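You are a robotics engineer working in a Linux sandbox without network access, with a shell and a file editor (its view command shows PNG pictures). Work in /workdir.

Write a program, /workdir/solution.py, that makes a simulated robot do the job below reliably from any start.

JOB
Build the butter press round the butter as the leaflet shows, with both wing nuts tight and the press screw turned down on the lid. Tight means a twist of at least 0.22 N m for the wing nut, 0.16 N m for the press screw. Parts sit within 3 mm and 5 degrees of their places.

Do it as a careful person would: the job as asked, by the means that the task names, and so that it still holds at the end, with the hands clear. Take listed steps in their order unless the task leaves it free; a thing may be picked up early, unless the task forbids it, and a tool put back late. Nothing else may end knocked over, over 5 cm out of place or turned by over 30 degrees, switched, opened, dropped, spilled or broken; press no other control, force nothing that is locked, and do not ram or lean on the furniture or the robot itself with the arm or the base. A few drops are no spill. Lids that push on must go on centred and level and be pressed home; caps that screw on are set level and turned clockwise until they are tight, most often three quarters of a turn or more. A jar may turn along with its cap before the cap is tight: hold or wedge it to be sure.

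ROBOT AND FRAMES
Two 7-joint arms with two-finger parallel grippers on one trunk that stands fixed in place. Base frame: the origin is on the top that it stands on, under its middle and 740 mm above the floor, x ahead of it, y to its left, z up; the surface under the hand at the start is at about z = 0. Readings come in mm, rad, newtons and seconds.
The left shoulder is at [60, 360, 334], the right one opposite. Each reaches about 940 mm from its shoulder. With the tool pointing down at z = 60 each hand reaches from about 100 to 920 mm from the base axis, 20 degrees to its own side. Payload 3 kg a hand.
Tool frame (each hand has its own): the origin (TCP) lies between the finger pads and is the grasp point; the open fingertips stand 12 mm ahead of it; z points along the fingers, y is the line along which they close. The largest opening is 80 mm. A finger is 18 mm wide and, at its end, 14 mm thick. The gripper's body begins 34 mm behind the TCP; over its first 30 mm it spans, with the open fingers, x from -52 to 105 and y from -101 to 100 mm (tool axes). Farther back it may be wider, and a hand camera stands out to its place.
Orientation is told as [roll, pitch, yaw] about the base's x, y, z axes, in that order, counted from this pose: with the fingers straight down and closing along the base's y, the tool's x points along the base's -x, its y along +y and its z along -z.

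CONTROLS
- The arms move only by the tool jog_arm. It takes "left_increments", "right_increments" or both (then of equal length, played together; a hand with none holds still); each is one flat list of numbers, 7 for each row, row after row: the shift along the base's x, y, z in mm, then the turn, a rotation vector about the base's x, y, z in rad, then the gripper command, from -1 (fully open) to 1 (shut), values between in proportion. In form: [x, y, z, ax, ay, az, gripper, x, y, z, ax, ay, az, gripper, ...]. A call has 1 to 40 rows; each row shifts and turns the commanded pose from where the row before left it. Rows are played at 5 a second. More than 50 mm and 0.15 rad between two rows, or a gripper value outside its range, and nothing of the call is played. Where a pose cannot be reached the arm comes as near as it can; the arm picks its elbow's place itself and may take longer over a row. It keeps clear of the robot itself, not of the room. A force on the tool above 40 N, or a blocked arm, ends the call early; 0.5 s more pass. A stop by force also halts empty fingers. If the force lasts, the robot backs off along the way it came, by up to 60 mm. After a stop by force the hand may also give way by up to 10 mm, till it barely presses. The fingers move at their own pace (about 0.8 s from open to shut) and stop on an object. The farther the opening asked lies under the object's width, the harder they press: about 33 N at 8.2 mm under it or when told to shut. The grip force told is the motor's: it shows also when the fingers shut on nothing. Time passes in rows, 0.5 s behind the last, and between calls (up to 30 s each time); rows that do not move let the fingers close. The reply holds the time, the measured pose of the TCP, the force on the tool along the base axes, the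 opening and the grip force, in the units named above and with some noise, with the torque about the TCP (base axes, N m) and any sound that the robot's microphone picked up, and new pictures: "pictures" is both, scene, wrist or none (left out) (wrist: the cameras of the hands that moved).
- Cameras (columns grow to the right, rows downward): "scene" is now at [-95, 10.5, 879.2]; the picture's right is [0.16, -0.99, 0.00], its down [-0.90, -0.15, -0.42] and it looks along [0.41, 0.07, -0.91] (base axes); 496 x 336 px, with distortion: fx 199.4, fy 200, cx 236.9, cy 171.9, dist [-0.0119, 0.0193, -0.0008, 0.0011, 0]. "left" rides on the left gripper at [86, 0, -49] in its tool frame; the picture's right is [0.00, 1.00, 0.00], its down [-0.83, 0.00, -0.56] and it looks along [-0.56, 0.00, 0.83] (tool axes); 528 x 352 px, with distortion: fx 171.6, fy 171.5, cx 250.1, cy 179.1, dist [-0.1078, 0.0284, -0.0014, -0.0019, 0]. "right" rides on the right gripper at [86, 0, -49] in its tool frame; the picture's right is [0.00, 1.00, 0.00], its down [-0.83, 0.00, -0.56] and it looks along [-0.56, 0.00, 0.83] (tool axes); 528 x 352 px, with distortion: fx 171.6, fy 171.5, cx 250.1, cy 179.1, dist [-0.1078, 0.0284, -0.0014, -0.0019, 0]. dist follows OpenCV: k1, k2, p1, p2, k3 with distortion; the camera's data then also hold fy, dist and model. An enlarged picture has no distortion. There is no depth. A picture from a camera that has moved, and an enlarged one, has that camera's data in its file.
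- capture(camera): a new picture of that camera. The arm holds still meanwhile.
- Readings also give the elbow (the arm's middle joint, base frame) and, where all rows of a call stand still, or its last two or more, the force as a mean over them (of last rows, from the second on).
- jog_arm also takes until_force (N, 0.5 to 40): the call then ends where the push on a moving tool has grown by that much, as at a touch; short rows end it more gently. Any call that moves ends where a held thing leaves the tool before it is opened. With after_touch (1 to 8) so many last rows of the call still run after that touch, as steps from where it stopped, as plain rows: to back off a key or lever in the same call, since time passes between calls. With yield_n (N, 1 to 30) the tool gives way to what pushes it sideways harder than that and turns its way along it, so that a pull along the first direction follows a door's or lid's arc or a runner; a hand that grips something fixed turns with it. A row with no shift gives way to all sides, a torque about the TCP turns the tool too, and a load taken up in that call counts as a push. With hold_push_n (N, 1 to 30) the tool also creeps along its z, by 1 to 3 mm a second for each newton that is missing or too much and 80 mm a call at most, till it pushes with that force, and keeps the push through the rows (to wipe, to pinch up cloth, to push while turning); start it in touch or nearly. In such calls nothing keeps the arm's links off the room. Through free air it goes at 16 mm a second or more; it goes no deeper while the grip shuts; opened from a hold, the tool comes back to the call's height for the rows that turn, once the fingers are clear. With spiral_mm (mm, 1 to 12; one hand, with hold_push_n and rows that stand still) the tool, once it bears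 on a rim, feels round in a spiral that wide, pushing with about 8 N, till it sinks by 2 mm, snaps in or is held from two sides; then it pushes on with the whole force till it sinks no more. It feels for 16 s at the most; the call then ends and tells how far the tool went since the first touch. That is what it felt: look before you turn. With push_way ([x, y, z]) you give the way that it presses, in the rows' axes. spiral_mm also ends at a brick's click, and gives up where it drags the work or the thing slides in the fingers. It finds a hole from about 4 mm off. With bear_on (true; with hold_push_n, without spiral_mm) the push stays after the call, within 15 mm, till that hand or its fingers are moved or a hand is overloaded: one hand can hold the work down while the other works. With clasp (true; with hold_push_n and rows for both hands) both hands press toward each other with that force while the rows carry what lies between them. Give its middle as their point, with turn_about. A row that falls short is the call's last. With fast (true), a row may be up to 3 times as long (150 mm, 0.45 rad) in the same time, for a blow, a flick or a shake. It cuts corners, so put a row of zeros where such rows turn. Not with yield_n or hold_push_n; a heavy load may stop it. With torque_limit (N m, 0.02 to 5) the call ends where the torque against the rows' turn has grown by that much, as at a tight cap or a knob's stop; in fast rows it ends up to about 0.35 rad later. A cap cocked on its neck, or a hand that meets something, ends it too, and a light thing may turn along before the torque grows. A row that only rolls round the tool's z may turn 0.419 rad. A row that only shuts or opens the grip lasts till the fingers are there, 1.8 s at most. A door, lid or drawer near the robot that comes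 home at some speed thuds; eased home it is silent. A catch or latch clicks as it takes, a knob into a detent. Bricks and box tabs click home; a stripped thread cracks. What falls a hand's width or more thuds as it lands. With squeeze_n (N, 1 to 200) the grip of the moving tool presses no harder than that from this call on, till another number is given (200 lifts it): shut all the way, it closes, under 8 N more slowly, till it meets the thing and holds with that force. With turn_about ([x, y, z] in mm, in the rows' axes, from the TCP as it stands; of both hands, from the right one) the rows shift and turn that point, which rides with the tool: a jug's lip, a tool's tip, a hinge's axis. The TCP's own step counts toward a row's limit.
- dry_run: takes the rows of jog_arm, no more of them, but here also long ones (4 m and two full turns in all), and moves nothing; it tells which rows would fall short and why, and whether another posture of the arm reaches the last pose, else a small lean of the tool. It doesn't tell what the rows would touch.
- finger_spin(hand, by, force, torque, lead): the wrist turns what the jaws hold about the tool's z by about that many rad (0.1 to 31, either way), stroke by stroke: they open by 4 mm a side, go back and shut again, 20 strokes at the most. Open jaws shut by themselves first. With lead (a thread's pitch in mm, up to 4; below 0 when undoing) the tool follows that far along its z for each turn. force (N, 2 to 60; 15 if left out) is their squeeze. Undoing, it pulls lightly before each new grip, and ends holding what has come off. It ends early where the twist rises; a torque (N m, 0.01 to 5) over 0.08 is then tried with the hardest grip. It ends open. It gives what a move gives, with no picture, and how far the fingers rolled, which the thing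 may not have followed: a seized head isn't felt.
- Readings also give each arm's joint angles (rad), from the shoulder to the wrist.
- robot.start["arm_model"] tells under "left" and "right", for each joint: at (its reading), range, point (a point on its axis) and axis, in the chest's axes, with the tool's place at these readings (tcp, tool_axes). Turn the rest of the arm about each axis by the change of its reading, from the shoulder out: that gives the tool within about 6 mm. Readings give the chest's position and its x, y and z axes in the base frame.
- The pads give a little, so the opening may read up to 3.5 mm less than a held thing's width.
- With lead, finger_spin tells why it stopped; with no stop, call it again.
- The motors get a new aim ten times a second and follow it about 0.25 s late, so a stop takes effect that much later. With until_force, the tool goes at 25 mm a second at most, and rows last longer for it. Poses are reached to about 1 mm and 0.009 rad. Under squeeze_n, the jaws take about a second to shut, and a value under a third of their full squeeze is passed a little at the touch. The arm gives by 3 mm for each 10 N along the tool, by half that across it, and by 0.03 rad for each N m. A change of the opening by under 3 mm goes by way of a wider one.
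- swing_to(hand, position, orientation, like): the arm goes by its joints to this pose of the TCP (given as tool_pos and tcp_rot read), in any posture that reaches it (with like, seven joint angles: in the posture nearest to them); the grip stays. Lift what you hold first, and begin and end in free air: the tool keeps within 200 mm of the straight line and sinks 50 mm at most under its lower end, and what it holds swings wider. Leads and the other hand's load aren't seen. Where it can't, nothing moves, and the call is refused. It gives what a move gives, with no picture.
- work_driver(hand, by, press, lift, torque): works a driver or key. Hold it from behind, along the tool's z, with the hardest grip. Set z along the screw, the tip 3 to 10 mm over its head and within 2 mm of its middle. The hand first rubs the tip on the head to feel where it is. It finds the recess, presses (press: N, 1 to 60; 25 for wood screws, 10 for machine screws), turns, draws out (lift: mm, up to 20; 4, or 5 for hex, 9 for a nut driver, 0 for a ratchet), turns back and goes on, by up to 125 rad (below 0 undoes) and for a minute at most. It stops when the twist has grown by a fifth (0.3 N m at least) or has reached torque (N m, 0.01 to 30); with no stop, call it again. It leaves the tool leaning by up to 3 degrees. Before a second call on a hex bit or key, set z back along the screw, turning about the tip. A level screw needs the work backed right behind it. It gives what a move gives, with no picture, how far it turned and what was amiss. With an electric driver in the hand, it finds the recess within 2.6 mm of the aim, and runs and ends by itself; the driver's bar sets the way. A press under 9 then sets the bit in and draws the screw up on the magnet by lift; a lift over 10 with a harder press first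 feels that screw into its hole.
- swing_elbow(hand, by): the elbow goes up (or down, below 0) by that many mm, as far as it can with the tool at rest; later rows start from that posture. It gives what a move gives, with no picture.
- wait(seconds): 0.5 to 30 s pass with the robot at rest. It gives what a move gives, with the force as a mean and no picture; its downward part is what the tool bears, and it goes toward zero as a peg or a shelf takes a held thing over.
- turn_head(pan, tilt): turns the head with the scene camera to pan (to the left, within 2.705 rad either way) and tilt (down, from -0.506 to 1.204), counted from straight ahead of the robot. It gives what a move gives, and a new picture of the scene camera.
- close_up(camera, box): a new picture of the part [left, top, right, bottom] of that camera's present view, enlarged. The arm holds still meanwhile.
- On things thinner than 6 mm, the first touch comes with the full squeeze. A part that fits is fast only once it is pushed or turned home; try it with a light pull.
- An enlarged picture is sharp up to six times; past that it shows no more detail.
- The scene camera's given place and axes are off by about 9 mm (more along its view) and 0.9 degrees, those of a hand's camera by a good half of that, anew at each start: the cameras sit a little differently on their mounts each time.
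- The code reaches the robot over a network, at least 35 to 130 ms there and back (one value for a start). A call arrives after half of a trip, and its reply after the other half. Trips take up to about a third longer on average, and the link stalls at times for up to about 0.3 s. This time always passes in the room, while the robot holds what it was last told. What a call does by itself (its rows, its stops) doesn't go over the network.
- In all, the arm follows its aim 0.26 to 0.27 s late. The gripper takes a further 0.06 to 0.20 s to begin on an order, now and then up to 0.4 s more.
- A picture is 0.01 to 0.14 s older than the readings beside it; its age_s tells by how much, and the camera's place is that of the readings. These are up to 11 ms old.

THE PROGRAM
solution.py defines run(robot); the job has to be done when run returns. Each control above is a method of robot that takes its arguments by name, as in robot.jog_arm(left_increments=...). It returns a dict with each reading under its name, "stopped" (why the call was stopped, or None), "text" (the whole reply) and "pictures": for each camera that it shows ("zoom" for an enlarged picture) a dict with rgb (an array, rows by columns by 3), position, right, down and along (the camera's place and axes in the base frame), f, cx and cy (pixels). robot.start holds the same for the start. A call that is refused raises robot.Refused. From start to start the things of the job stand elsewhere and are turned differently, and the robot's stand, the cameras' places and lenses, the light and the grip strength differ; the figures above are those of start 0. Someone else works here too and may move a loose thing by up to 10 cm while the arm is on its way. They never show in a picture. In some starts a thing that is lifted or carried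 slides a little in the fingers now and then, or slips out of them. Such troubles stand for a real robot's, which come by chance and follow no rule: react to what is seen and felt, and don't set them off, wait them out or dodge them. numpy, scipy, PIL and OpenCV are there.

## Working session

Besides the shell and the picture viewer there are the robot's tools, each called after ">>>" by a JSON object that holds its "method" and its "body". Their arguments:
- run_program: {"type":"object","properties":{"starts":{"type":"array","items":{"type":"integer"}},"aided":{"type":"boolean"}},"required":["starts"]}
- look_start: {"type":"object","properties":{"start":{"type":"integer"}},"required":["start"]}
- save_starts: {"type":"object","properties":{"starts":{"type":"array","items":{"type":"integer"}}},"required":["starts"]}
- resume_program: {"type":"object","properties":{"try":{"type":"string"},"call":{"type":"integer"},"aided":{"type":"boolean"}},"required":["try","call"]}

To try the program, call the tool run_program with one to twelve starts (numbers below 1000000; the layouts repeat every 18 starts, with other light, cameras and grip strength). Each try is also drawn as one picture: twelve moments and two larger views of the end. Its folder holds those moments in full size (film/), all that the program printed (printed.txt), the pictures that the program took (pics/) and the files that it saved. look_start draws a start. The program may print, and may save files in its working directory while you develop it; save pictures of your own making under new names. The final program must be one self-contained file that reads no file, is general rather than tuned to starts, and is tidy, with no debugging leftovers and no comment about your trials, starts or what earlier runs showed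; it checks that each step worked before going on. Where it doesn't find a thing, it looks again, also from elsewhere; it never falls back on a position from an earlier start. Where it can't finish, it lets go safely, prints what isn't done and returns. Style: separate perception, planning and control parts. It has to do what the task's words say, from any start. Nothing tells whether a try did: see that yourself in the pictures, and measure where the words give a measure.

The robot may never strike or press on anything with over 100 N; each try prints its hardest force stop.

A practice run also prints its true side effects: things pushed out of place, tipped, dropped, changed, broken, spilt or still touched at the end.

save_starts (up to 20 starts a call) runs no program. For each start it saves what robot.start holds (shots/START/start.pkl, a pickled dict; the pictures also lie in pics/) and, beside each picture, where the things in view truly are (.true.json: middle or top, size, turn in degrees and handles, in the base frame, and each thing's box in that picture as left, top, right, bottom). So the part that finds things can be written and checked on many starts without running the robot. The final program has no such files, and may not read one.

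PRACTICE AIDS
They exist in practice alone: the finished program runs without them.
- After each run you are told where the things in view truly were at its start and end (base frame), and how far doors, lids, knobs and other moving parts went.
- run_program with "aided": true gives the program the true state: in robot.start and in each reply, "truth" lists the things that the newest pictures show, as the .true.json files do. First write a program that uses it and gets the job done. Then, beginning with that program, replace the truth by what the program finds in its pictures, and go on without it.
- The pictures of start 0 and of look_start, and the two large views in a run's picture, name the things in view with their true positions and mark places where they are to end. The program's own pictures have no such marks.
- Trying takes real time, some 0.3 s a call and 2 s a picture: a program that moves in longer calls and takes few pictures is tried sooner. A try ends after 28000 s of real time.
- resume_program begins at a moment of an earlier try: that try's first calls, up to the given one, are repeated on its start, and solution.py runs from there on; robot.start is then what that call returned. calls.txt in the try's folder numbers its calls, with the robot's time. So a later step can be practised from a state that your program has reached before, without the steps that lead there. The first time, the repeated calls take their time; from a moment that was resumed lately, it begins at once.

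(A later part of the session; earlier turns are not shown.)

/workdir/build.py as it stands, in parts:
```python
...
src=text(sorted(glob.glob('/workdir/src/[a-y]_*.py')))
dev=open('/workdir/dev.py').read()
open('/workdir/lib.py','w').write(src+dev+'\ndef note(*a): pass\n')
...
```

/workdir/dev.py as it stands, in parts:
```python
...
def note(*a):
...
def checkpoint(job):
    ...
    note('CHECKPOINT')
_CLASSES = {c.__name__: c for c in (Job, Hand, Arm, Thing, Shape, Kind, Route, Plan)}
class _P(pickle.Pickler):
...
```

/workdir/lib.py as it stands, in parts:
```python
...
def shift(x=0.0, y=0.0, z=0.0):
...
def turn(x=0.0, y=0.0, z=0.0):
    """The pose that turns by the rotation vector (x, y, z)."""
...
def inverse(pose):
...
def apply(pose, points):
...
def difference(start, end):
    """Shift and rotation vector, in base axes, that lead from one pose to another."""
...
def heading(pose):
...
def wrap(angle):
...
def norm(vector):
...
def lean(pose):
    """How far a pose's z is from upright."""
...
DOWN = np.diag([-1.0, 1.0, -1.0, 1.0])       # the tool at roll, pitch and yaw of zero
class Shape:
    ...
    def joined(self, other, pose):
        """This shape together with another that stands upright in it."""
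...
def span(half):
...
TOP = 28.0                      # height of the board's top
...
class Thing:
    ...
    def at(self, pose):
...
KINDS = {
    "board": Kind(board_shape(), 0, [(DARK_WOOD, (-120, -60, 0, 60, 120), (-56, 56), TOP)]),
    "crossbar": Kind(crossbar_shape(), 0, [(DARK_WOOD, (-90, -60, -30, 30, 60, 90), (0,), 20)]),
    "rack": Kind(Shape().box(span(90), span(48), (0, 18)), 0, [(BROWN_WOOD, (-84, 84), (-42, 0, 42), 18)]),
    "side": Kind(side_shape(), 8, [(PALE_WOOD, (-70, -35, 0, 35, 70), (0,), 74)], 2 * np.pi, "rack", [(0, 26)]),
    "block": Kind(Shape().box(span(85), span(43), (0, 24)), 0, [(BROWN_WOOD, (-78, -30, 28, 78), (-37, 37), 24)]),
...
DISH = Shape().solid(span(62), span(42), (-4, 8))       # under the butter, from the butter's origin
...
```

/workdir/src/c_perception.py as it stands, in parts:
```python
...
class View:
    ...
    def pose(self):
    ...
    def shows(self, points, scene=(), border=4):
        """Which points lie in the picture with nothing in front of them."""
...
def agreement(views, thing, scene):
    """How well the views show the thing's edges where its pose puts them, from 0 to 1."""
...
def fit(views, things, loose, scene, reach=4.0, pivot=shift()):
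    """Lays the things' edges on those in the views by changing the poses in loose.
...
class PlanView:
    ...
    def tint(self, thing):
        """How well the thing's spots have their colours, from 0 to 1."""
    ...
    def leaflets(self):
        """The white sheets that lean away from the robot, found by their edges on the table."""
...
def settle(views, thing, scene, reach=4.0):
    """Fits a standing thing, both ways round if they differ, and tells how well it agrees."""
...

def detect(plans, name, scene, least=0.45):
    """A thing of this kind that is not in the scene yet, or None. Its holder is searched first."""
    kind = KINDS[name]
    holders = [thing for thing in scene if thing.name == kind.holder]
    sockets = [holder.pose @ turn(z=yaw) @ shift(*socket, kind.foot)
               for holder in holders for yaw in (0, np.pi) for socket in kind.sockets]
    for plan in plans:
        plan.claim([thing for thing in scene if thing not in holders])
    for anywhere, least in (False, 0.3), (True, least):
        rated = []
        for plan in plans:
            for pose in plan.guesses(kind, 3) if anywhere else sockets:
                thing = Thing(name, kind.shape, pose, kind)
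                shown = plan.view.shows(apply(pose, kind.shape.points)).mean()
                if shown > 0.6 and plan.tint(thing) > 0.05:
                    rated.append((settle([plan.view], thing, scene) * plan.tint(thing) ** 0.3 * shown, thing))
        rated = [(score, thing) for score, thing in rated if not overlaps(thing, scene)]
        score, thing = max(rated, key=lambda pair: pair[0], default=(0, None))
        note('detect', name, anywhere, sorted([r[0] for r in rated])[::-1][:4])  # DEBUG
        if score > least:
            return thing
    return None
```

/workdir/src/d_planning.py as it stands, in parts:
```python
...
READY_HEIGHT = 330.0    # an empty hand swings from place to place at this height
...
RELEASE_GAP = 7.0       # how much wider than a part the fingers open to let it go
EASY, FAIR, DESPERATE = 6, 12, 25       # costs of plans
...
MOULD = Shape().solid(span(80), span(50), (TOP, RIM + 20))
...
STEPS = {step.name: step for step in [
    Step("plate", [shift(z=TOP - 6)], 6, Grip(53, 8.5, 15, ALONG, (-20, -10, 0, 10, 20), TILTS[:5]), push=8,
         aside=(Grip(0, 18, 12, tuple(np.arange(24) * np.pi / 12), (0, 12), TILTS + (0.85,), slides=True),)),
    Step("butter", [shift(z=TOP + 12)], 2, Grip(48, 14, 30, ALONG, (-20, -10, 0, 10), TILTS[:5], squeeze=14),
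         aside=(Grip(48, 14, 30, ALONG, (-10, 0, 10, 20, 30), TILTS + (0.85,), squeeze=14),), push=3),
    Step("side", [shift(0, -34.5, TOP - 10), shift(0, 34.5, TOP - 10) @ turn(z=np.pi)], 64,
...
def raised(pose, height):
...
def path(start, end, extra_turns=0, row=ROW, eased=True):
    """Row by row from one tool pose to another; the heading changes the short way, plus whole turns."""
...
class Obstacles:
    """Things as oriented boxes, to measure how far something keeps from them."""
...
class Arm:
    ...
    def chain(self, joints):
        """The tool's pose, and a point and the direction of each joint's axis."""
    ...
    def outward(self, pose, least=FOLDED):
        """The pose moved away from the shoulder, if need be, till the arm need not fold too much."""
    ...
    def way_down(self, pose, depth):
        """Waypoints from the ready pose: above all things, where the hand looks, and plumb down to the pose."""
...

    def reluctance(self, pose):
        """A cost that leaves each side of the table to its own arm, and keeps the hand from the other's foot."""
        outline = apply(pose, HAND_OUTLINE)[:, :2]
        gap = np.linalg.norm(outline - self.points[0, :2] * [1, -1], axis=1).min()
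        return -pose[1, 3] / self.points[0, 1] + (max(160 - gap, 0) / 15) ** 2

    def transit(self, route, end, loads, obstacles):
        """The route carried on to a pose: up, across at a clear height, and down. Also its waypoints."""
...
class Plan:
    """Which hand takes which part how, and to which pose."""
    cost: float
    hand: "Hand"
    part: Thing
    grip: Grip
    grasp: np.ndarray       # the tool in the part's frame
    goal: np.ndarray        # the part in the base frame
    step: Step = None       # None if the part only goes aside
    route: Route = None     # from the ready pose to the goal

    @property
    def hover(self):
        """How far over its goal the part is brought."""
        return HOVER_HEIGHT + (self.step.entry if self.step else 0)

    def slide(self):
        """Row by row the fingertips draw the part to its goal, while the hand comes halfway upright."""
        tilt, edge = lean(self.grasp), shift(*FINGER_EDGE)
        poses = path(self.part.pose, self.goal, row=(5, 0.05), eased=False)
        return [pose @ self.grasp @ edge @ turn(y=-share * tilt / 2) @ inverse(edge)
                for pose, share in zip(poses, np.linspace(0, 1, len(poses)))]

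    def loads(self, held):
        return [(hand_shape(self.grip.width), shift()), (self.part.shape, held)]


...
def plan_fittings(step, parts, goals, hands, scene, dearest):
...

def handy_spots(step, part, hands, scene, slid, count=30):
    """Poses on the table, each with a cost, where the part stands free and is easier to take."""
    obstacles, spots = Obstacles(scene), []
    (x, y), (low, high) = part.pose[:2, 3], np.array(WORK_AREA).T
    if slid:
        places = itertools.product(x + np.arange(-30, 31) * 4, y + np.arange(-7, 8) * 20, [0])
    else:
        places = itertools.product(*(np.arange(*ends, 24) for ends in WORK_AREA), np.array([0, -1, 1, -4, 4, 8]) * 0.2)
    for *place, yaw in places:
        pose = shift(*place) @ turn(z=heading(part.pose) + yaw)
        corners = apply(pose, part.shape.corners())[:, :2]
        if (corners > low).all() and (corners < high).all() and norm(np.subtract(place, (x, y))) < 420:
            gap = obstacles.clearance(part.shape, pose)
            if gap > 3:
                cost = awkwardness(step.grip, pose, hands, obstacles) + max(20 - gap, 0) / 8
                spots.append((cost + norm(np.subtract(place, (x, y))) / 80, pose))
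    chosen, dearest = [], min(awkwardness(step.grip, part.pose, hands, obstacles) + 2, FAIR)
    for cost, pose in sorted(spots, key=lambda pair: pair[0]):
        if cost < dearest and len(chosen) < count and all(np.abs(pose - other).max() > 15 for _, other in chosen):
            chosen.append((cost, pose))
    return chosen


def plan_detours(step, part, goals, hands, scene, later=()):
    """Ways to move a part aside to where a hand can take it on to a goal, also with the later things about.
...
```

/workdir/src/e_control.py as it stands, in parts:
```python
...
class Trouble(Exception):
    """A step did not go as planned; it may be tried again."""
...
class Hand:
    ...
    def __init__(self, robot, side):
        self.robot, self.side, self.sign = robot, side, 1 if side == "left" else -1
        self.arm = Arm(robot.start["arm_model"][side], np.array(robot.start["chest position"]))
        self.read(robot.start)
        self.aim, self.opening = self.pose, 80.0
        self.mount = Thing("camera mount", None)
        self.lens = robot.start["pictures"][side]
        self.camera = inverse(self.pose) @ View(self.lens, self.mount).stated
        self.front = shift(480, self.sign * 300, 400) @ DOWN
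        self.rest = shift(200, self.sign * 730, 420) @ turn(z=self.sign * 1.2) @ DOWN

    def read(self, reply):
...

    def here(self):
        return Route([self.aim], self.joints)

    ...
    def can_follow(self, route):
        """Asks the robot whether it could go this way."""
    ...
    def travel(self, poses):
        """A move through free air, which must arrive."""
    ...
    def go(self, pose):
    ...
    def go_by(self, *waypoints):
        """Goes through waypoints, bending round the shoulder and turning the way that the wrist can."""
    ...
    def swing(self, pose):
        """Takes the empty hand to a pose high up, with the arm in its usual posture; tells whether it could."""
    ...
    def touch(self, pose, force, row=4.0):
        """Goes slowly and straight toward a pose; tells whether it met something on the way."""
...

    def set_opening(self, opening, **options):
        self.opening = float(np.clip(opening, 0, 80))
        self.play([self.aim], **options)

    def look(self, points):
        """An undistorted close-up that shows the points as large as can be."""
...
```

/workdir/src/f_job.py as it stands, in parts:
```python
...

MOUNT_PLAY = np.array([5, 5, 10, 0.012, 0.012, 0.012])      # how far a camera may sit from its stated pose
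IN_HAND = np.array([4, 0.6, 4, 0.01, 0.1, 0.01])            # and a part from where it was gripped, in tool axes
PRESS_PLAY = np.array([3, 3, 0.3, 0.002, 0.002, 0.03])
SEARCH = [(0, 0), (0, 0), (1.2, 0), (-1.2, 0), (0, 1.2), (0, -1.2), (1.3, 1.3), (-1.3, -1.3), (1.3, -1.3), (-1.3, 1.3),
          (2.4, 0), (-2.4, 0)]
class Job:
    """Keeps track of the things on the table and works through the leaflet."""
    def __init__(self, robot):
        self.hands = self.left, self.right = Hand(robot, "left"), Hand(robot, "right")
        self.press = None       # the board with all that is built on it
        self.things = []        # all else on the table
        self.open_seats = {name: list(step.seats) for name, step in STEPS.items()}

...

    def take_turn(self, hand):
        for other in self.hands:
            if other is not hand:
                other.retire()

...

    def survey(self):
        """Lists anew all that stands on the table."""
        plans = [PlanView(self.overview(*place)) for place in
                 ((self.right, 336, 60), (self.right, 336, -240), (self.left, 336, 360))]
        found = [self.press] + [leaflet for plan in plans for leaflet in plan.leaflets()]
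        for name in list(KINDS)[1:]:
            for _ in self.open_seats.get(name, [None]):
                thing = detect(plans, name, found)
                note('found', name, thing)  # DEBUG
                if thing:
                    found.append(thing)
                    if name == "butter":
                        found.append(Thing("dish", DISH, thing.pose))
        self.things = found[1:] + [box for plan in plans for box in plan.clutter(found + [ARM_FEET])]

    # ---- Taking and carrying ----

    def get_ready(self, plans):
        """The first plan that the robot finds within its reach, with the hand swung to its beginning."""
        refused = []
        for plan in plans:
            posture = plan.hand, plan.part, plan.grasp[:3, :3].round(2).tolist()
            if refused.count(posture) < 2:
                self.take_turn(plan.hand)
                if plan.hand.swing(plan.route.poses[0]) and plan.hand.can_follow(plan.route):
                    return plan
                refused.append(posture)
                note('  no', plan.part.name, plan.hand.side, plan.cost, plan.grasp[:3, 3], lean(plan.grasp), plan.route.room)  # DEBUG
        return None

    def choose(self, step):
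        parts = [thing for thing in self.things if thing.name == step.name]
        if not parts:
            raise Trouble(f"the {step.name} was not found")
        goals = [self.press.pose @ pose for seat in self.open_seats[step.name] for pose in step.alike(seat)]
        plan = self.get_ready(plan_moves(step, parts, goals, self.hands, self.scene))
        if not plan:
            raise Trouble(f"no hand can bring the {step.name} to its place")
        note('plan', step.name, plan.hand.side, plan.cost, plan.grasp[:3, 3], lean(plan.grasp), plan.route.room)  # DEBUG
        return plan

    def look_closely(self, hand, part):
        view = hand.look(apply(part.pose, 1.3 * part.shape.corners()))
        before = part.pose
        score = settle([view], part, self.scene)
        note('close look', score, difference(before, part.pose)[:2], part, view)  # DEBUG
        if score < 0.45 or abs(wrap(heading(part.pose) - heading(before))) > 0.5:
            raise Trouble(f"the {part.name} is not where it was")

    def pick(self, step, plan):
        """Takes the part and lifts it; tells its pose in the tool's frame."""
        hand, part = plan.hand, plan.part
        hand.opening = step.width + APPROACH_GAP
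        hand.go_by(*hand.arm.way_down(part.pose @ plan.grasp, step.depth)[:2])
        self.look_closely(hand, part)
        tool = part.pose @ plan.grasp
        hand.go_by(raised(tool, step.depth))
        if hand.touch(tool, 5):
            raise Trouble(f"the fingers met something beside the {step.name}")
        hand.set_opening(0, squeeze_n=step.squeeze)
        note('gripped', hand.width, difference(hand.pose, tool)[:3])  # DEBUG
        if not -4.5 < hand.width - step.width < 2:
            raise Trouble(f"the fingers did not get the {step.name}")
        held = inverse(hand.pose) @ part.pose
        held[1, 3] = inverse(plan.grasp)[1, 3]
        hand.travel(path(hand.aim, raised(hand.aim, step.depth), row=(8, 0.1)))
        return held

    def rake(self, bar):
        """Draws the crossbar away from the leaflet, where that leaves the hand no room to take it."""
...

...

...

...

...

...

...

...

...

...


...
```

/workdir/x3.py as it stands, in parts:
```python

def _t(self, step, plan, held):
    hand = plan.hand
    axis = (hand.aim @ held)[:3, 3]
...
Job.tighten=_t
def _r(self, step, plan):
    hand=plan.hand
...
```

```bash
cd /workdir && python - <<'EOF'
p='/workdir/src/d_planning.py'; s=open(p).read()
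s=s.replace("slid, count=30):","slid, count=60):").replace("np.array([0, -1, 1, -4, 4, 8]) * 0.2","np.array([0, -1, 1, -4, 4, -8, 8]) * 0.2")
s=s.replace("spots.append((cost + norm(np.subtract(place, (x, y))) / 80, pose))","spots.append((cost + norm(np.subtract(place, (x, y))) / 80, pose))")
s=s.replace('''        if cost < dearest and len(chosen) < count and all(np.abs(pose - other).max() > 15 for _, other in chosen):
''','''        if cost < dearest and len(chosen) < count and all(norm((pose - other) @ [40, 0, 0, 1]) > 25 for _, other in chosen):
''')
open(p,'w').write(s)

p='/workdir/src/e_control.py'; s=open(p).read()
a=s.index('    def reluctance('); b=s.index('    def here(')
s=s[:a]+s[b:]
s=s.replace("self.rest = shift(200, self.sign * 730, 420) @ turn(z=self.sign * 1.2) @ DOWN","self.rest = shift(-60, self.sign * 880, 420) @ turn(z=self.sign * 1.8) @ DOWN")
s=s.replace('''    def set_opening(self''','''    def rise(self, height):
        """Goes gently straight up."""
        self.travel(path(self.aim, raised(self.aim, height), row=(8, 0.1)))

    def set_opening(self''')
open(p,'w').write(s)

p='/workdir/src/f_job.py'; s=open(p).read()
a=s.index('    # ---- Taking and carrying ----')
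s=s[:a]+'''    # ---- Taking and carrying ----

    def get_ready(self, plans):
        """The first plan that the robot finds within its reach, with the hand swung to its beginning."""
        refused = []
        for plan in plans:
            posture = plan.hand, plan.part, plan.grasp[:3, :3].round(2).tolist()
            if posture not in refused:
                self.take_turn(plan.hand)
                if plan.hand.swing(plan.route.poses[0]) and plan.hand.can_follow(plan.route):
                    note('plan', plan.part.name, plan.hand.side, 'fit' if plan.step else 'slide' if plan.grip.slides else 'carry', plan.cost, plan.grasp[:3, 3], lean(plan.grasp), plan.route.room, plan.goal[:2, 3])  # DEBUG
                    return plan
                refused.append(posture)
                note('  no', plan.part.name, plan.hand.side, plan.cost, plan.grasp[:3, 3], lean(plan.grasp), plan.route.room)  # DEBUG
                if len(refused) > 5:
                    break
        return None

    def look_closely(self, hand, part, reach=5):
        view = hand.look(apply(part.pose, part.shape.corners() * [1.3, 1.3, 1] + [(x, y, 0) for x in span(12) for y in span(12) for _ in "ab"]))
        before = part.pose
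        score = settle([view], part, self.scene, reach)
        note('close look', score, difference(before, part.pose)[:2], part, view)  # DEBUG
        if score < 0.45 or abs(wrap(heading(part.pose) - heading(before))) > 0.5:
            part.pose = before
            raise Trouble(f"the {part.name} is not where it was")

    def approach(self, plan):
        """Brings the open fingers to just above the part, after a close look at it."""
        hand = plan.hand
        hand.opening = plan.grip.opening
        hand.go_by(*hand.arm.way_down(plan.part.pose @ plan.grasp, plan.grip.depth)[:2])
        self.look_closely(hand, plan.part)
        hand.go_by(raised(plan.part.pose @ plan.grasp, plan.grip.depth))

    def pick(self, plan):
        """Takes the part and lifts it."""
        hand, part, grip = plan.hand, plan.part, plan.grip
        self.approach(plan)
        if hand.touch(part.pose @ plan.grasp, 5):
            raise Trouble(f"the fingers met something beside the {part.name}")
        hand.set_opening(0, squeeze_n=grip.squeeze)
        note('gripped', hand.width, difference(hand.pose, part.pose @ plan.grasp)[:3])  # DEBUG
        if not -4.5 < hand.width - grip.width < 2.5:
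            raise Trouble(f"the fingers did not get the {part.name}")
        plan.held, plan.origin = inverse(hand.pose) @ part.pose, part.pose
        plan.held[1, 3] = inverse(plan.grasp)[1, 3]
        self.carried = plan
        hand.rise(grip.depth)

    def carry(self, plan, goal, height):
        """Takes the held part to so high above a pose."""
        hand, end = plan.hand, raised(goal @ inverse(plan.held), height)
        route, waypoints = hand.arm.transit(hand.here(), end, plan.loads(plan.held), Obstacles(self.others(plan.part)))
        if not route:
            raise Trouble(f"there is no free way for the {plan.part.name}")
        hand.travel(route.poses[1:])

    def release(self, plan, opening=None):
        hand = plan.hand
        plan.part.pose, self.carried = hand.pose @ plan.held, None
        hand.set_opening(opening or plan.grip.width + RELEASE_GAP)
        hand.rise(plan.grip.depth)
        hand.go_by(hand.arm.outward(raised(hand.aim, 40)))

    def set_down(self, plan, goal, height):
        self.carry(plan, goal, height)
        plan.hand.touch(raised(goal @ inverse(plan.held), -8), 4, row=2.5)
        note('set down', difference(goal, plan.hand.pose @ plan.held))  # DEBUG
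        self.release(plan)
        plan.part.pose = goal

    def slide(self, plan):
        hand = plan.hand
        self.approach(plan)
        start, *way = plan.slide()
        if not hand.touch(raised(start, -4), 4, row=1.5) or hand.aim[2, 3] > start[2, 3] + 3:
            raise Trouble(f"the fingertips did not meet the {plan.part.name}")
        press = hand.aim[2, 3] - start[2, 3] - 1.6
        hand.play([raised(pose, press) for pose in [start] * 2 + way])
        note('slid', difference(way[-1], hand.pose), hand.force)  # DEBUG
        plan.part.pose = plan.goal
        hand.rise(plan.grip.depth)
        hand.go_by(hand.arm.outward(raised(hand.aim, 50)))

    def move_aside(self, step, later=()):
        """Moves one of the step's parts to where it is easier to take; tells whether there was a way."""
        plans = (plan_detours(step, part, self.goals(step), self.hands, self.scene, later) for part in self.parts(step))
        plan = self.get_ready(itertools.chain.from_iterable(plans))
        if not plan:
            return False
        if plan.grip.slides:
            self.slide(plan)
        else:
            self.pick(plan)
            self.set_down(plan, plan.goal, plan.hover)
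        self.look_closely(plan.hand, plan.part, reach=10)
        return True

    def clear_crossbar(self):
        """Takes the crossbar from behind the board while it can be had, if the mould will be in the hand's way."""
        step, later = STEPS["crossbar"], [Thing("mould", MOULD, self.press.pose)]
        for _ in range(4):
            if next(plan_fittings(step, self.parts(step), self.goals(step), self.hands, self.scene + later, EASY), None):
                return
            if not (self.move_aside(step, later) or self.move_aside(step)):
                return

    # ---- Fitting ----

    def sight(self, plan, seat):
        """Measures the held part and the press in one picture."""
        hand, part = plan.hand, plan.part
        part.pose = hand.pose @ plan.held
        corners = 1.2 * part.shape.corners()
        view = hand.look(np.vstack([apply(part.pose, corners), apply(self.press.pose @ seat, corners),
                                    apply(self.press.pose, [(x, y, TOP) for x in span(80) for y in span(45)])]))
        before = self.press.pose
        fit([view], [self.press], {self.press: PRESS_PLAY}, self.scene)
        play = IN_HAND + [0, 0, 0, 0, 0, 0.2 * (part.name in ("lid", "nut"))]
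        fit([view], [part], {part: play}, self.scene, pivot=inverse(plan.held))
        scores = agreement([view], self.press, self.scene), agreement([view], part, self.scene)
        note('sight', scores, difference(before, self.press.pose), difference(plan.held, inverse(hand.pose) @ part.pose), view, part, self.press)  # DEBUG
        self.press.pose = shift(*self.press.pose[:2, 3]) @ turn(z=heading(self.press.pose))
        plan.held = inverse(hand.pose) @ part.pose
        if scores[0] < 0.4:
            raise Trouble("the press is not where it was")

    def push_home(self, step, hand, home):
        """Lowers the held part from above its seat; tells whether it got there."""
        hand.go(raised(home, step.entry + 5))
        if step.entry > step.lead_in and hand.touch(raised(home, step.lead_in + 3), 4):
            return False
        if not hand.touch(raised(home, step.lead_in - 5), step.push, row=1.5):
            hand.touch(raised(home, -6), step.push, row=3)
        gap = hand.pose[2, 3] - home[2, 3]
        if step.thread + 1.2 < gap < step.lead_in - 1:
            hand.touch(raised(home, -6), 1.5 * step.push, row=1.5)
        note('insert', gap, difference(home, hand.pose), hand.force, hand.torque)  # DEBUG
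        return hand.pose[2, 3] - home[2, 3] < step.thread + 1.8

    def insert(self, plan, seat):
        """Tries the part on its seat, and if it catches, a little beside it."""
        hand, step = plan.hand, plan.step
        for offset in SEARCH:
            self.sight(plan, seat)
            home = self.press.pose @ shift(*offset) @ seat @ inverse(plan.held)
            if self.push_home(step, hand, home):
                return
            hand.travel(path(hand.aim, raised(home, plan.hover), row=(8, 0.1)))
        raise Trouble(f"the {step.name} does not go in")

    def tighten(self, plan):
        pass

    def verify(self, plan, seat):
        hand, part = plan.hand, plan.part
        view = hand.look(apply(self.press.pose, self.press.shape.corners()))
        fit([view], [self.press], {self.press: PRESS_PLAY}, self.scene)
        part.pose = self.press.pose @ seat
        fit([view], [part], {part: np.array([3, 3, 3, 0.05, 0.05, 0.05])}, self.scene)
        note('verify', agreement([view], part, self.scene), difference(seat, inverse(self.press.pose) @ part.pose), view, part, self.press)  # DEBUG
        self.press.pose = shift(*self.press.pose[:2, 3]) @ turn(z=heading(self.press.pose))

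    def choose(self, step):
        """A plan for the next part of a step; where there is no fair one, the part is moved aside first."""
        for dearest in FAIR, FAIR, FAIR, DESPERATE:
            plan = self.get_ready(plan_fittings(step, self.parts(step), self.goals(step), self.hands, self.scene, dearest))
            if plan:
                return plan
            if dearest == FAIR and not self.move_aside(step):
                break
        plan = self.get_ready(plan_fittings(step, self.parts(step), self.goals(step), self.hands, self.scene, DESPERATE))
        if not plan:
            raise Trouble(f"no hand can bring the {step.name} to its place")
        return plan

    def fit_part(self, step):
        plan = self.choose(step)
        seat = inverse(self.press.pose) @ plan.goal
        self.pick(plan)
        self.carry(plan, plan.goal, plan.hover)
        self.insert(plan, seat)
        if step.thread:
            self.tighten(plan)
        self.release(plan, 56 if step.name == "nut" else None)
        self.verify(plan, seat)
        self.things.remove(plan.part)
        self.press.shape = self.press.shape.joined(plan.part.shape, seat)
        seats = self.open_seats[step.name]
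        del seats[int(np.argmin([norm((other - seat)[:3, 3]) for other in seats]))]

    # ---- Working through the leaflet ----

    def back_off(self):
        """After trouble: puts a held part back where it came from, and takes the hands up."""
        plan, self.carried = self.carried, None
        for hand in self.hands:
            if plan and plan.hand is hand and hand.width > plan.grip.width - 5:
                hand.rise(max(plan.goal[2, 3] + plan.hover - (hand.aim @ plan.held)[2, 3], 10))
                self.set_down(plan, plan.origin, plan.grip.depth)
            elif hand.pose[2, 3] < READY_HEIGHT - 10:
                if hand.opening < hand.width:
                    hand.set_opening(hand.width + RELEASE_GAP)
                hand.rise(40)

    def persist(self, action, *arguments):
        """Tries an action, and after trouble again with a fresh look over the table."""
        for attempt in range(ATTEMPTS):
            try:
                if attempt and self.press:
                    self.survey()
                return action(*arguments)
            except Trouble as trouble:
                print(f"Trouble: {trouble}.")
                note('TROUBLE', str(trouble))  # DEBUG
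                self.back_off()
        raise Trouble("it was tried too often")

    def work(self):
        if not self.press:
            self.persist(self.calibrate)
            self.survey()
        for step in STEPS.values():
            if step.name == "butter" and self.open_seats["butter"]:
                self.persist(self.clear_crossbar)
            while self.open_seats[step.name]:
                checkpoint(self)  # DEBUG
                self.persist(self.fit_part, step)


def run(robot):
    Job(robot).work()
'''
s=s.replace('''    def take_turn(''','''    def parts(self, step):
        parts = [thing for thing in self.things if thing.name == step.name]
        if not parts:
            raise Trouble(f"the {step.name} was not found")
        return parts

    def goals(self, step):
        return step.goals(self.press, self.open_seats[step.name])

    def take_turn(''')
s=s.replace('''        self.open_seats = {''','''        self.carried = None     # the plan whose part is in a hand
        self.open_seats = {''')
s=s.replace("MOUNT_PLAY =","ATTEMPTS = 3\nMOUNT_PLAY =")
a=s.index('        found = [self.press] + [leaflet'); b=s.index('        self.things = found[1:]')
s=s[:a]+'''        self.find_press(plans[0])
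        found = [self.press] + [leaflet for plan in plans for leaflet in plan.leaflets()]
        found += [thing for thing in self.things if thing.kind and still_there(plans, thing, self.scene)]
        for name in list(KINDS)[1:]:
            for _ in range(len(self.open_seats.get(name, [name])) - sum(thing.name == name for thing in found)):
                thing = detect(plans, name, found)
                note('found' if not self.things else 'refound', name, thing)  # DEBUG
                found += [thing] if thing else []
        butter = [thing for thing in found if thing.name == "butter" and not self.things]
        found += [Thing("dish", DISH, thing.pose) for thing in butter] + [thing for thing in self.things if thing.name == "dish"]
'''+s[b:]
s=s.replace('''    def survey(self):''','''    def find_press(self, plan):
        if settle([plan.view], self.press, self.scene) < 0.5:
            board = detect([plan], "board", [], least=0.25)
            if not board:
                raise Trouble("the press was not found")
            turns = round(wrap(heading(self.press.pose) - heading(board.pose)) / np.pi)
            self.press.pose = board.pose @ turn(z=turns * np.pi)
            note('press moved', settle([plan.view], self.press, []), self.press)  # DEBUG

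    def survey(self):''')
open(p,'w').write(s)

p='/workdir/src/c_perception.py'; s=open(p).read()
s=s.replace('''def detect(plans''','''def rate(plan, thing, scene):
    """Fits the thing to a plan's view, and tells how surely it stands there."""
    shown = plan.view.shows(apply(thing.pose, thing.shape.points)).mean()
    if shown < 0.6 or plan.tint(thing) < 0.05:
        return 0.0
    return settle([plan.view], thing, scene) * plan.tint(thing) ** 0.3 * shown


def still_there(plans, thing, scene):
    others = [other for other in scene if other is not thing and other.kind]
    trials = [(plan, thing.at(thing.pose)) for plan in plans]
    score, trial = max(((rate(plan, trial, others), trial) for plan, trial in trials), key=lambda pair: pair[0])
    note('  still', score, trial)  # DEBUG
    thing.pose = trial.pose
    return score > 0.5


def detect(plans''')
s=s.replace('''                thing = Thing(name, kind.shape, pose, kind)
                shown = plan.view.shows(apply(pose, kind.shape.points)).mean()
                if shown > 0.6 and plan.tint(thing) > 0.05:
                    rated.append((settle([plan.view], thing, scene) * plan.tint(thing) ** 0.3 * shown, thing))
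''','''                thing = Thing(name, kind.shape, pose, kind)
                rated.append((rate(plan, thing, scene), thing))
''')
open(p,'w').write(s)
p='/workdir/src/d_planning.py'; s=open(p).read()
s=s.replace('''    route: Route = None     # from the ready pose to the goal
''','''    route: Route = None     # from the ready pose to the goal
    held: np.ndarray = None     # once it is taken: the part in the tool's frame
    origin: np.ndarray = None   # and where it stood
''')
open(p,'w').write(s)
EOF
python - <<'EOF'
p='/workdir/x3.py'; s=open(p).read()
s=s[:s.index('def _r(self')].replace("def _t(self, step, plan, held):\n    hand = plan.hand","def _t(self, plan):\n    hand, step, held = plan.hand, plan.step, plan.held")
open(p,'w').write(s)
p='/workdir/dev.py'; s=open(p).read()
s=s.replace("Kind, Route, Plan)","Kind, Route, Plan, Grip, Step)")
open(p,'w').write(s)
EOF
./allplan 16 15 && python build.py dev - x3.py
```

```text
16: | slide plate [242 287]->[258 247] r c6.4 room0.92 6s | slide crossbar [456 20]->[432 20] l c0.9 room0.79 11s | CARRY crossbar [432 20]->[172 -108] l c5.2 room0.84 9s | CARRY nut [156 -231]->[388 -276] r c4.6 tilt0.75 room0.13 20s | total 64
15: | slide plate [193 299]->[257 279] l c3.8 off12 tilt0.85 room0.10 6s | CARRY butter [298 456]->[293 70] l c4.9 off30 tilt0.30 room0.09 2s | CARRY nut [150 -245]->[148 -156] r c3.6 tilt0.75 room0.13 12s | CARRY nut [259 -333]->[268 -324] r c3.4 tilt0.75 room0.35 12s | total 38
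```

```bash
cd /workdir && ls && wc -l src/*.py dev.py x3.py && cat src/a_geometry.py src/b_kit.py
```

```text
allplan
ba1.py
ba2.py
ba3.py
ba4.py
build.py
dev.py
dev_reach.py
dv.py
e1.py
e2.py
e3.py
e4.py
kin.py
lg
lib.py
mont.py
pics
runs
scenes.py
shots
solution.py
src
start0
t1.py
t2.py
t3.py
t4.py
t5.py
tmp
vis0.py
vv.py
x1.py
x2.py
x3.py
x4.py
xlib.py
  200 src/a_geometry.py
  157 src/b_kit.py
  317 src/c_perception.py
  472 src/d_planning.py
  141 src/e_control.py
  333 src/f_job.py
   78 dev.py
   33 x3.py
 1731 total
"""Builds the butter press round the butter, step by step as its leaflet shows.

Lengths are in mm, angles in rad, and poses are 4 x 4 matrices in the base frame.
The file has five parts: geometry, the kit, perception, planning and control,
and at the end the job itself.
"""
import functools
import heapq
import itertools
from dataclasses import dataclass, field

import cv2
import numpy as np
from scipy.spatial.transform import Rotation

# ======================================================================================
# Geometry
# ======================================================================================

UP = np.array([0.0, 0.0, 1.0])


def shift(x=0.0, y=0.0, z=0.0):
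    pose = np.eye(4)
    pose[:3, 3] = x, y, z
    return pose


def turn(x=0.0, y=0.0, z=0.0):
    """The pose that turns by the rotation vector (x, y, z)."""
    pose = np.eye(4)
    pose[:3, :3] = cv2.Rodrigues(np.array([x, y, z], float))[0]
    return pose


def inverse(pose):
    result = np.eye(4)
    result[:3, :3] = pose[:3, :3].T
    result[:3, 3] = -pose[:3, :3].T @ pose[:3, 3]
    return result


def apply(pose, points):
    return np.asarray(points, float) @ pose[:3, :3].T + pose[:3, 3]


def rotation_vector(pose):
    return Rotation.from_matrix(pose[:3, :3]).as_rotvec()


def difference(start, end):
    """Shift and rotation vector, in base axes, that lead from one pose to another."""
    return np.r_[end[:3, 3] - start[:3, 3], rotation_vector(end[:3, :3] @ start[:3, :3].T)]


def advance(pose, step):
    """The opposite of difference."""
    result = turn(*step[3:]) @ pose
    result[:3, 3] = pose[:3, 3] + step[:3]
    return result


def heading(pose):
    return float(np.arctan2(pose[1, 0], pose[0, 0]))


def wrap(angle):
    return (angle + np.pi) % (2 * np.pi) - np.pi


def unit(vectors):
    return vectors / (np.linalg.norm(vectors, axis=-1, keepdims=True) + 1e-12)


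def norm(vector):
    return float(np.linalg.norm(vector))


def lean(pose):
    """How far a pose's z is from upright."""
    return float(np.arccos(min(abs(pose[2, 2]), 1)))


DOWN = np.diag([-1.0, 1.0, -1.0, 1.0])       # the tool at roll, pitch and yaw of zero


class Shape:
    """A rigid thing: solid boxes and upright cylinders, and the edges a camera can follow."""

    SPACING = 3.0

    def __init__(self):
        self.boxes, self.cylinders = [], []
        self.points, self.tangents = np.zeros((0, 3)), np.zeros((0, 3))

    def _add_edge(self, points, tangents):
        self.points = np.vstack([self.points, points])
        self.tangents = np.vstack([self.tangents, unit(tangents)])

    def line(self, start, end):
        start, span = np.array(start, float), np.subtract(end, start)
        count = int(np.clip(norm(span) / self.SPACING, 3, 24))
        steps = np.linspace(0, 1, count + 2)[1:-1, None]
        self._add_edge(start + steps * span, np.tile(span, (count, 1)))
        return self

    def loop(self, corners):
        for start, end in zip(corners, corners[1:] + corners[:1]):
            self.line(start, end)
        return self

    def rectangle(self, x, y, z):
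        return self.loop([(x[0], y[0], z), (x[1], y[0], z), (x[1], y[1], z), (x[0], y[1], z)])

    def circle(self, x, y, z, radius):
        angles = np.linspace(0, 2 * np.pi, int(np.clip(3 * radius, 14, 40)), endpoint=False)
        outward = np.c_[np.cos(angles), np.sin(angles), 0 * angles]
        self._add_edge([x, y, z] + radius * outward, np.cross(UP, outward))
        return self

    def solid(self, x, y, z):
        self.boxes.append(np.sort(np.array([x, y, z], float), axis=1).T)
        return self

    def box(self, x, y, z, chamfer=0.0):
        """A solid box with its edges; the lower ones may be chamfered."""
        self.solid(x, y, (z[0] + chamfer, z[1]))
        self.rectangle(x, y, z[1]).rectangle(x, y, z[0] + chamfer)
        for corner in itertools.product(x, y):
            self.line((*corner, z[0] + chamfer), (*corner, z[1]))
        if chamfer:
            x, y = ((low + chamfer, high - chamfer) for low, high in (sorted(x), sorted(y)))
            self.solid(x, y, z).rectangle(x, y, z[0])
        return self

    def cylinder(self, x, y, radius, z, rims=()):
        self.cylinders.append((x, y, radius, *z))
        for height in rims:
            self.circle(x, y, height, radius)
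        return self

    def joined(self, other, pose):
        """This shape together with another that stands upright in it."""
        whole = Shape()
        corners = (apply(pose, list(itertools.product(*box.T))) for box in other.boxes)
        whole.boxes = self.boxes + [np.array([points.min(0), points.max(0)]) for points in corners]
        whole.cylinders = self.cylinders + [(*apply(pose, [x, y, 0])[:2], radius, low + pose[2, 3], high + pose[2, 3])
                                            for x, y, radius, low, high in other.cylinders]
        whole._add_edge(self.points, self.tangents)
        whole._add_edge(apply(pose, other.points), other.tangents @ pose[:3, :3].T)
        return whole

    def hull_boxes(self):
        """Lower and upper corners of boxes that hold all the solids."""
        rounds = [[(x - r, y - r, low), (x + r, y + r, high)] for x, y, r, low, high in self.cylinders]
        return np.array(self.boxes + rounds, float)

    def corners(self):
        boxes = self.hull_boxes()
        return np.array(list(itertools.product(*zip(boxes[:, 0].min(0), boxes[:, 1].max(0)))))

    def centre(self):
        return self.corners().mean(0)

    def edges_from(self, eye):
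        """Points and tangents of all edges, with the cylinders' outlines as seen from eye."""
        points, tangents = [self.points], [self.tangents]
        for x, y, radius, low, high in self.cylinders:
            distance = np.hypot(eye[0] - x, eye[1] - y)
            if distance > radius:
                heights = np.linspace(low, high, int(np.clip((high - low) / 2.5, 4, 14)) + 2)[1:-1]
                toward = np.arctan2(eye[1] - y, eye[0] - x)
                for angle in toward + np.array([-1, 1]) * np.arccos(radius / distance):
                    foot = [x + radius * np.cos(angle), y + radius * np.sin(angle), 0]
                    points.append(foot + heights[:, None] * UP)
                    tangents.append(np.tile(UP, (len(heights), 1)))
        return np.vstack(points), np.vstack(tangents)

    def blocks(self, eye, points, shrink=0.2):
        """Which of the straight ways from eye to the points pass through a solid."""
        way = points - eye
        way[np.abs(way) < 1e-9] = 1e-9
        blocked = np.zeros(len(points), bool)
        for low, high in self.boxes:
            a, b = (low + shrink - eye) / way, (high - shrink - eye) / way
            blocked |= np.minimum(a, b).max(1).clip(min=0) < np.maximum(a, b).min(1).clip(max=1)
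        for x, y, radius, low, high in self.cylinders:
            offset = eye[:2] - [x, y]
            square = (way[:, :2] ** 2).sum(1)
            middle = -way[:, :2] @ offset / square
            half = middle ** 2 - (offset @ offset - (radius - shrink) ** 2) / square
            half = np.sqrt(half.clip(min=0))
            a, b = (low + shrink - eye[2]) / way[:, 2], (high - shrink - eye[2]) / way[:, 2]
            enter = np.maximum(middle - half, np.minimum(a, b)).clip(min=0)
            blocked |= enter < np.minimum(middle + half, np.maximum(a, b)).clip(max=1)
        return blocked


def span(half):
    return (-half, half)


# ======================================================================================
# The kit. A part's origin is the middle of its underside; the board's x is its long axis.
# ======================================================================================

TOP = 28.0                      # height of the board's top
RIM = TOP + 64.0                # height of the mould's rim
SHOULDER, STUD = 126.0, 158.0   # heights of the posts' shoulders and of their threaded tips
POST = 108.0                    # from the board's middle to a post

# Colours as redness, blueness and brightness against the mat (logarithms), and their spreads.
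DARK_WOOD = (0.41, -0.08, -0.40), (0.12, 0.12, 0.45)
BROWN_WOOD = (0.47, -0.28, -0.25), (0.10, 0.12, 0.60)
AMBER_WOOD = (0.40, -0.28, 0.15), (0.10, 0.12, 0.40)
PALE_WOOD = (0.30, -0.17, 0.33), (0.10, 0.12, 0.35)
YELLOW = (0.23, -0.38, 0.52), (0.10, 0.15, 0.35)
BRASS = (0.35, -0.65, 0.10), (0.22, 0.33, 1.00)
WHITE = (0.16, 0.07, 0.50), (0.09, 0.10, 0.40)


@dataclass(eq=False)
class Kind:
    """A sort of thing as it stands on the table."""
    shape: Shape
    foot: float                 # height of its underside
    patches: list               # colour, x values, y values and height of spots on its upper faces
    period: float = np.pi       # the turn after which it looks the same; 0 if it is round
    holder: str = ""            # what it comes standing in
    sockets: tuple = ()         # and where in that


@dataclass(eq=False)
class Thing:
    name: str
    shape: Shape
    pose: np.ndarray = field(default_factory=shift)
    kind: Kind = None

    def centre(self):
        return apply(self.pose, self.shape.centre())

    def at(self, pose):
        return Thing(self.name, self.shape, pose, self.kind)


def board_shape():
    shape = Shape().box(span(130), span(70), (0, TOP)).rectangle(span(35.7), span(17.6), TOP)
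    for sign in (-1, 1):
        shape.rectangle(span(78.75), (sign * 26.9, sign * 42.1), TOP)
        shape.cylinder(sign * POST, 0, 12, (TOP, TOP + 3), rims=[TOP + 3])
        shape.cylinder(sign * POST, 0, 8, (TOP + 3, SHOULDER), rims=[SHOULDER])
        shape.cylinder(sign * POST, 0, 4, (SHOULDER, STUD))
    return shape


def side_shape():
    """The grooves face the side's +y."""
    shape = Shape().solid(span(78), (-7, 2), (0, 74))
    for x in (-78, -63.5), span(49.5), (63.5, 78):
        shape.solid(x, (0, 7), (0, 74))
    half = [(78, -7), (78, 7), (63.5, 7), (63.5, 2), (49.5, 2), (49.5, 7)]
    outline = half + [(-x, y) for x, y in half[::-1]]
    for x, y in itertools.product(span(78), span(7)):
        shape.line((x, y, 2), (x, y, 74))
    return shape.loop([(x, y, 74) for x, y in outline]).rectangle(span(78), span(7), 2)


def clamp_shape():
    shape = Shape().solid(span(6.5), span(49.25), (29, 36)).rectangle(span(6.5), span(49.25), 36)
    for sign in (-1, 1):
        shape.solid(span(6.5), (sign * 42, sign * 49.25), (0, 36))
        shape.line((sign * 6.5, -42, 29), (sign * 6.5, 42, 29))
        for x in span(6.5):
            shape.line((x, sign * 49.25, 2), (x, sign * 49.25, 36)).line((x, sign * 42, 2), (x, sign * 42, 29))
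    return shape


def crossbar_shape():
    shape = Shape().box(span(125), span(17), (0, 20)).circle(0, 0, 22, 12).circle(0, 0, 22, 7)
    return shape.circle(-POST, 0, 20, 4.7).circle(POST, 0, 20, 4.7)


def nut_shape():
    shape = Shape().cylinder(0, 0, 8.5, (0, 13), rims=[12.5]).circle(0, 0, 13, 4)
    for sign in (-1, 1):
        shape.solid((sign * 8, sign * 15), span(2), (7, 15)).solid((sign * 14, sign * 20), span(2), (13, 22))
        for y in span(2):
            wing = [(sign * x, y, z) for x, z in ((8.5, 14.5), (15, 22), (20, 22), (21, 16), (16, 9))]
            for start, end in zip(wing, wing[1:]):
                shape.line(start, end)
    return shape


def screw_shape():
    shape = Shape().cylinder(0, 0, 4.5, (0, 14)).cylinder(0, 0, 6, (14, 52))
    return shape.cylinder(0, 0, 20.3, (52, 72), rims=[53, 71])


def butter_shape():
    shape = Shape().solid(span(45), span(23), (0, 39)).rectangle(span(45.2), span(23.2), 39.2)
    for corner in itertools.product(span(45.2), span(23.2)):
        shape.line((*corner, 2), (*corner, 38))
    return shape.rectangle(span(45.2), span(23.2), 0.8)


KINDS = {
    "board": Kind(board_shape(), 0, [(DARK_WOOD, (-120, -60, 0, 60, 120), (-56, 56), TOP)]),
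    "crossbar": Kind(crossbar_shape(), 0, [(DARK_WOOD, (-90, -60, -30, 30, 60, 90), (0,), 20)]),
    "rack": Kind(Shape().box(span(90), span(48), (0, 18)), 0, [(BROWN_WOOD, (-84, 84), (-42, 0, 42), 18)]),
    "side": Kind(side_shape(), 8, [(PALE_WOOD, (-70, -35, 0, 35, 70), (0,), 74)], 2 * np.pi, "rack", [(0, 26)]),
    "block": Kind(Shape().box(span(85), span(43), (0, 24)), 0, [(BROWN_WOOD, (-78, -30, 28, 78), (-37, 37), 24)]),
    "end": Kind(Shape().box(span(6.5), span(32), (0, 64), chamfer=2), 8,
                [(PALE_WOOD, (0,), (-24, -8, 8, 24), 64)], np.pi, "block", [(-60, 0), (0, 0)]),
    "screw": Kind(screw_shape(), 8, [(DARK_WOOD, (-11, 0, 11), (-11, 0, 11), 72)], 0, "block", [(57.5, 0)]),
    "butter": Kind(butter_shape(), 4, [(YELLOW, (-35, 0, 35), (-14, 14), 40)]),
    "lid": Kind(Shape().box(span(49), span(26.5), (0, 14), chamfer=2).cylinder(0, 0, 12, (14, 34), rims=[34]), 0,
                [(PALE_WOOD, (-40, 40), (-18, 18), 14), (DARK_WOOD, (-5, 5), (-5, 5), 34)]),
    "plate": Kind(Shape().box(span(49), span(26.5), (6, 18)).solid(span(35), span(17), (0, 6)), 0,
                  [(AMBER_WOOD, (-40, 0, 40), (-18, 0, 18), 18)]),
    "clamp": Kind(clamp_shape(), 0, [(BRASS, (0,), (-40, -20, 0, 20, 40), 36)]),
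    "nut": Kind(nut_shape(), 0, [(BRASS, (0,), (-6, 6), 13), (BRASS, (-17, 17), (0,), 22),
                                 (BRASS, (-11, 11), (0,), 17)]),
}
COUNTS = {"side": 2, "end": 2, "clamp": 2, "nut": 2}
DISH = Shape().solid(span(62), span(42), (-4, 8))       # under the butter, from the butter's origin
LEAFLET_LEAN = 0.46
CLUTTER_HEIGHT = 100.0


def finger_shape(opening):
    shape = Shape()
    for sign in (-1, 1):
        for x, y, z in (9.5, (0, 14.5), (-8, 12)), (11, (7, 22), (-19, -8)), (13, (10, 27), (-34, -19)):
            shape.solid(span(x), sign * (opening / 2 + np.array(y)), z)
    return shape


HAND_BODY = (Shape().solid(span(22), span(101), (-50, -34)).solid(span(32), span(101), (-100, -50))
             .solid((-52, 0), span(15), (-76, -44))             # the plug
             .solid((0, 105), span(16), (-80, -34))             # the camera and its bracket
             .solid(span(50), span(50), (-290, -100))           # the wrist
             .solid(span(24), (-92, 0), (-158, -108)))          # and its handle
FOREARM = Shape().solid(span(52), (-55, 130), (-260, 52))
HAND_OUTLINE = (105, 0, -50), (-52, 0, -60), (0, -101, -50), (0, 101, -50)
FINGER_EDGE = -9.5, 0, 12       # the edge of the fingertips that is lowest when the hand is tilted


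def visible_hand(opening):
    """What the hand's camera sees of its own hand."""
    return finger_shape(opening + 0.6).solid(span(23), span(101), (-70, -35))


def hand_shape(opening):
    shape = finger_shape(opening)
    shape.boxes += HAND_BODY.boxes
    return shape
```

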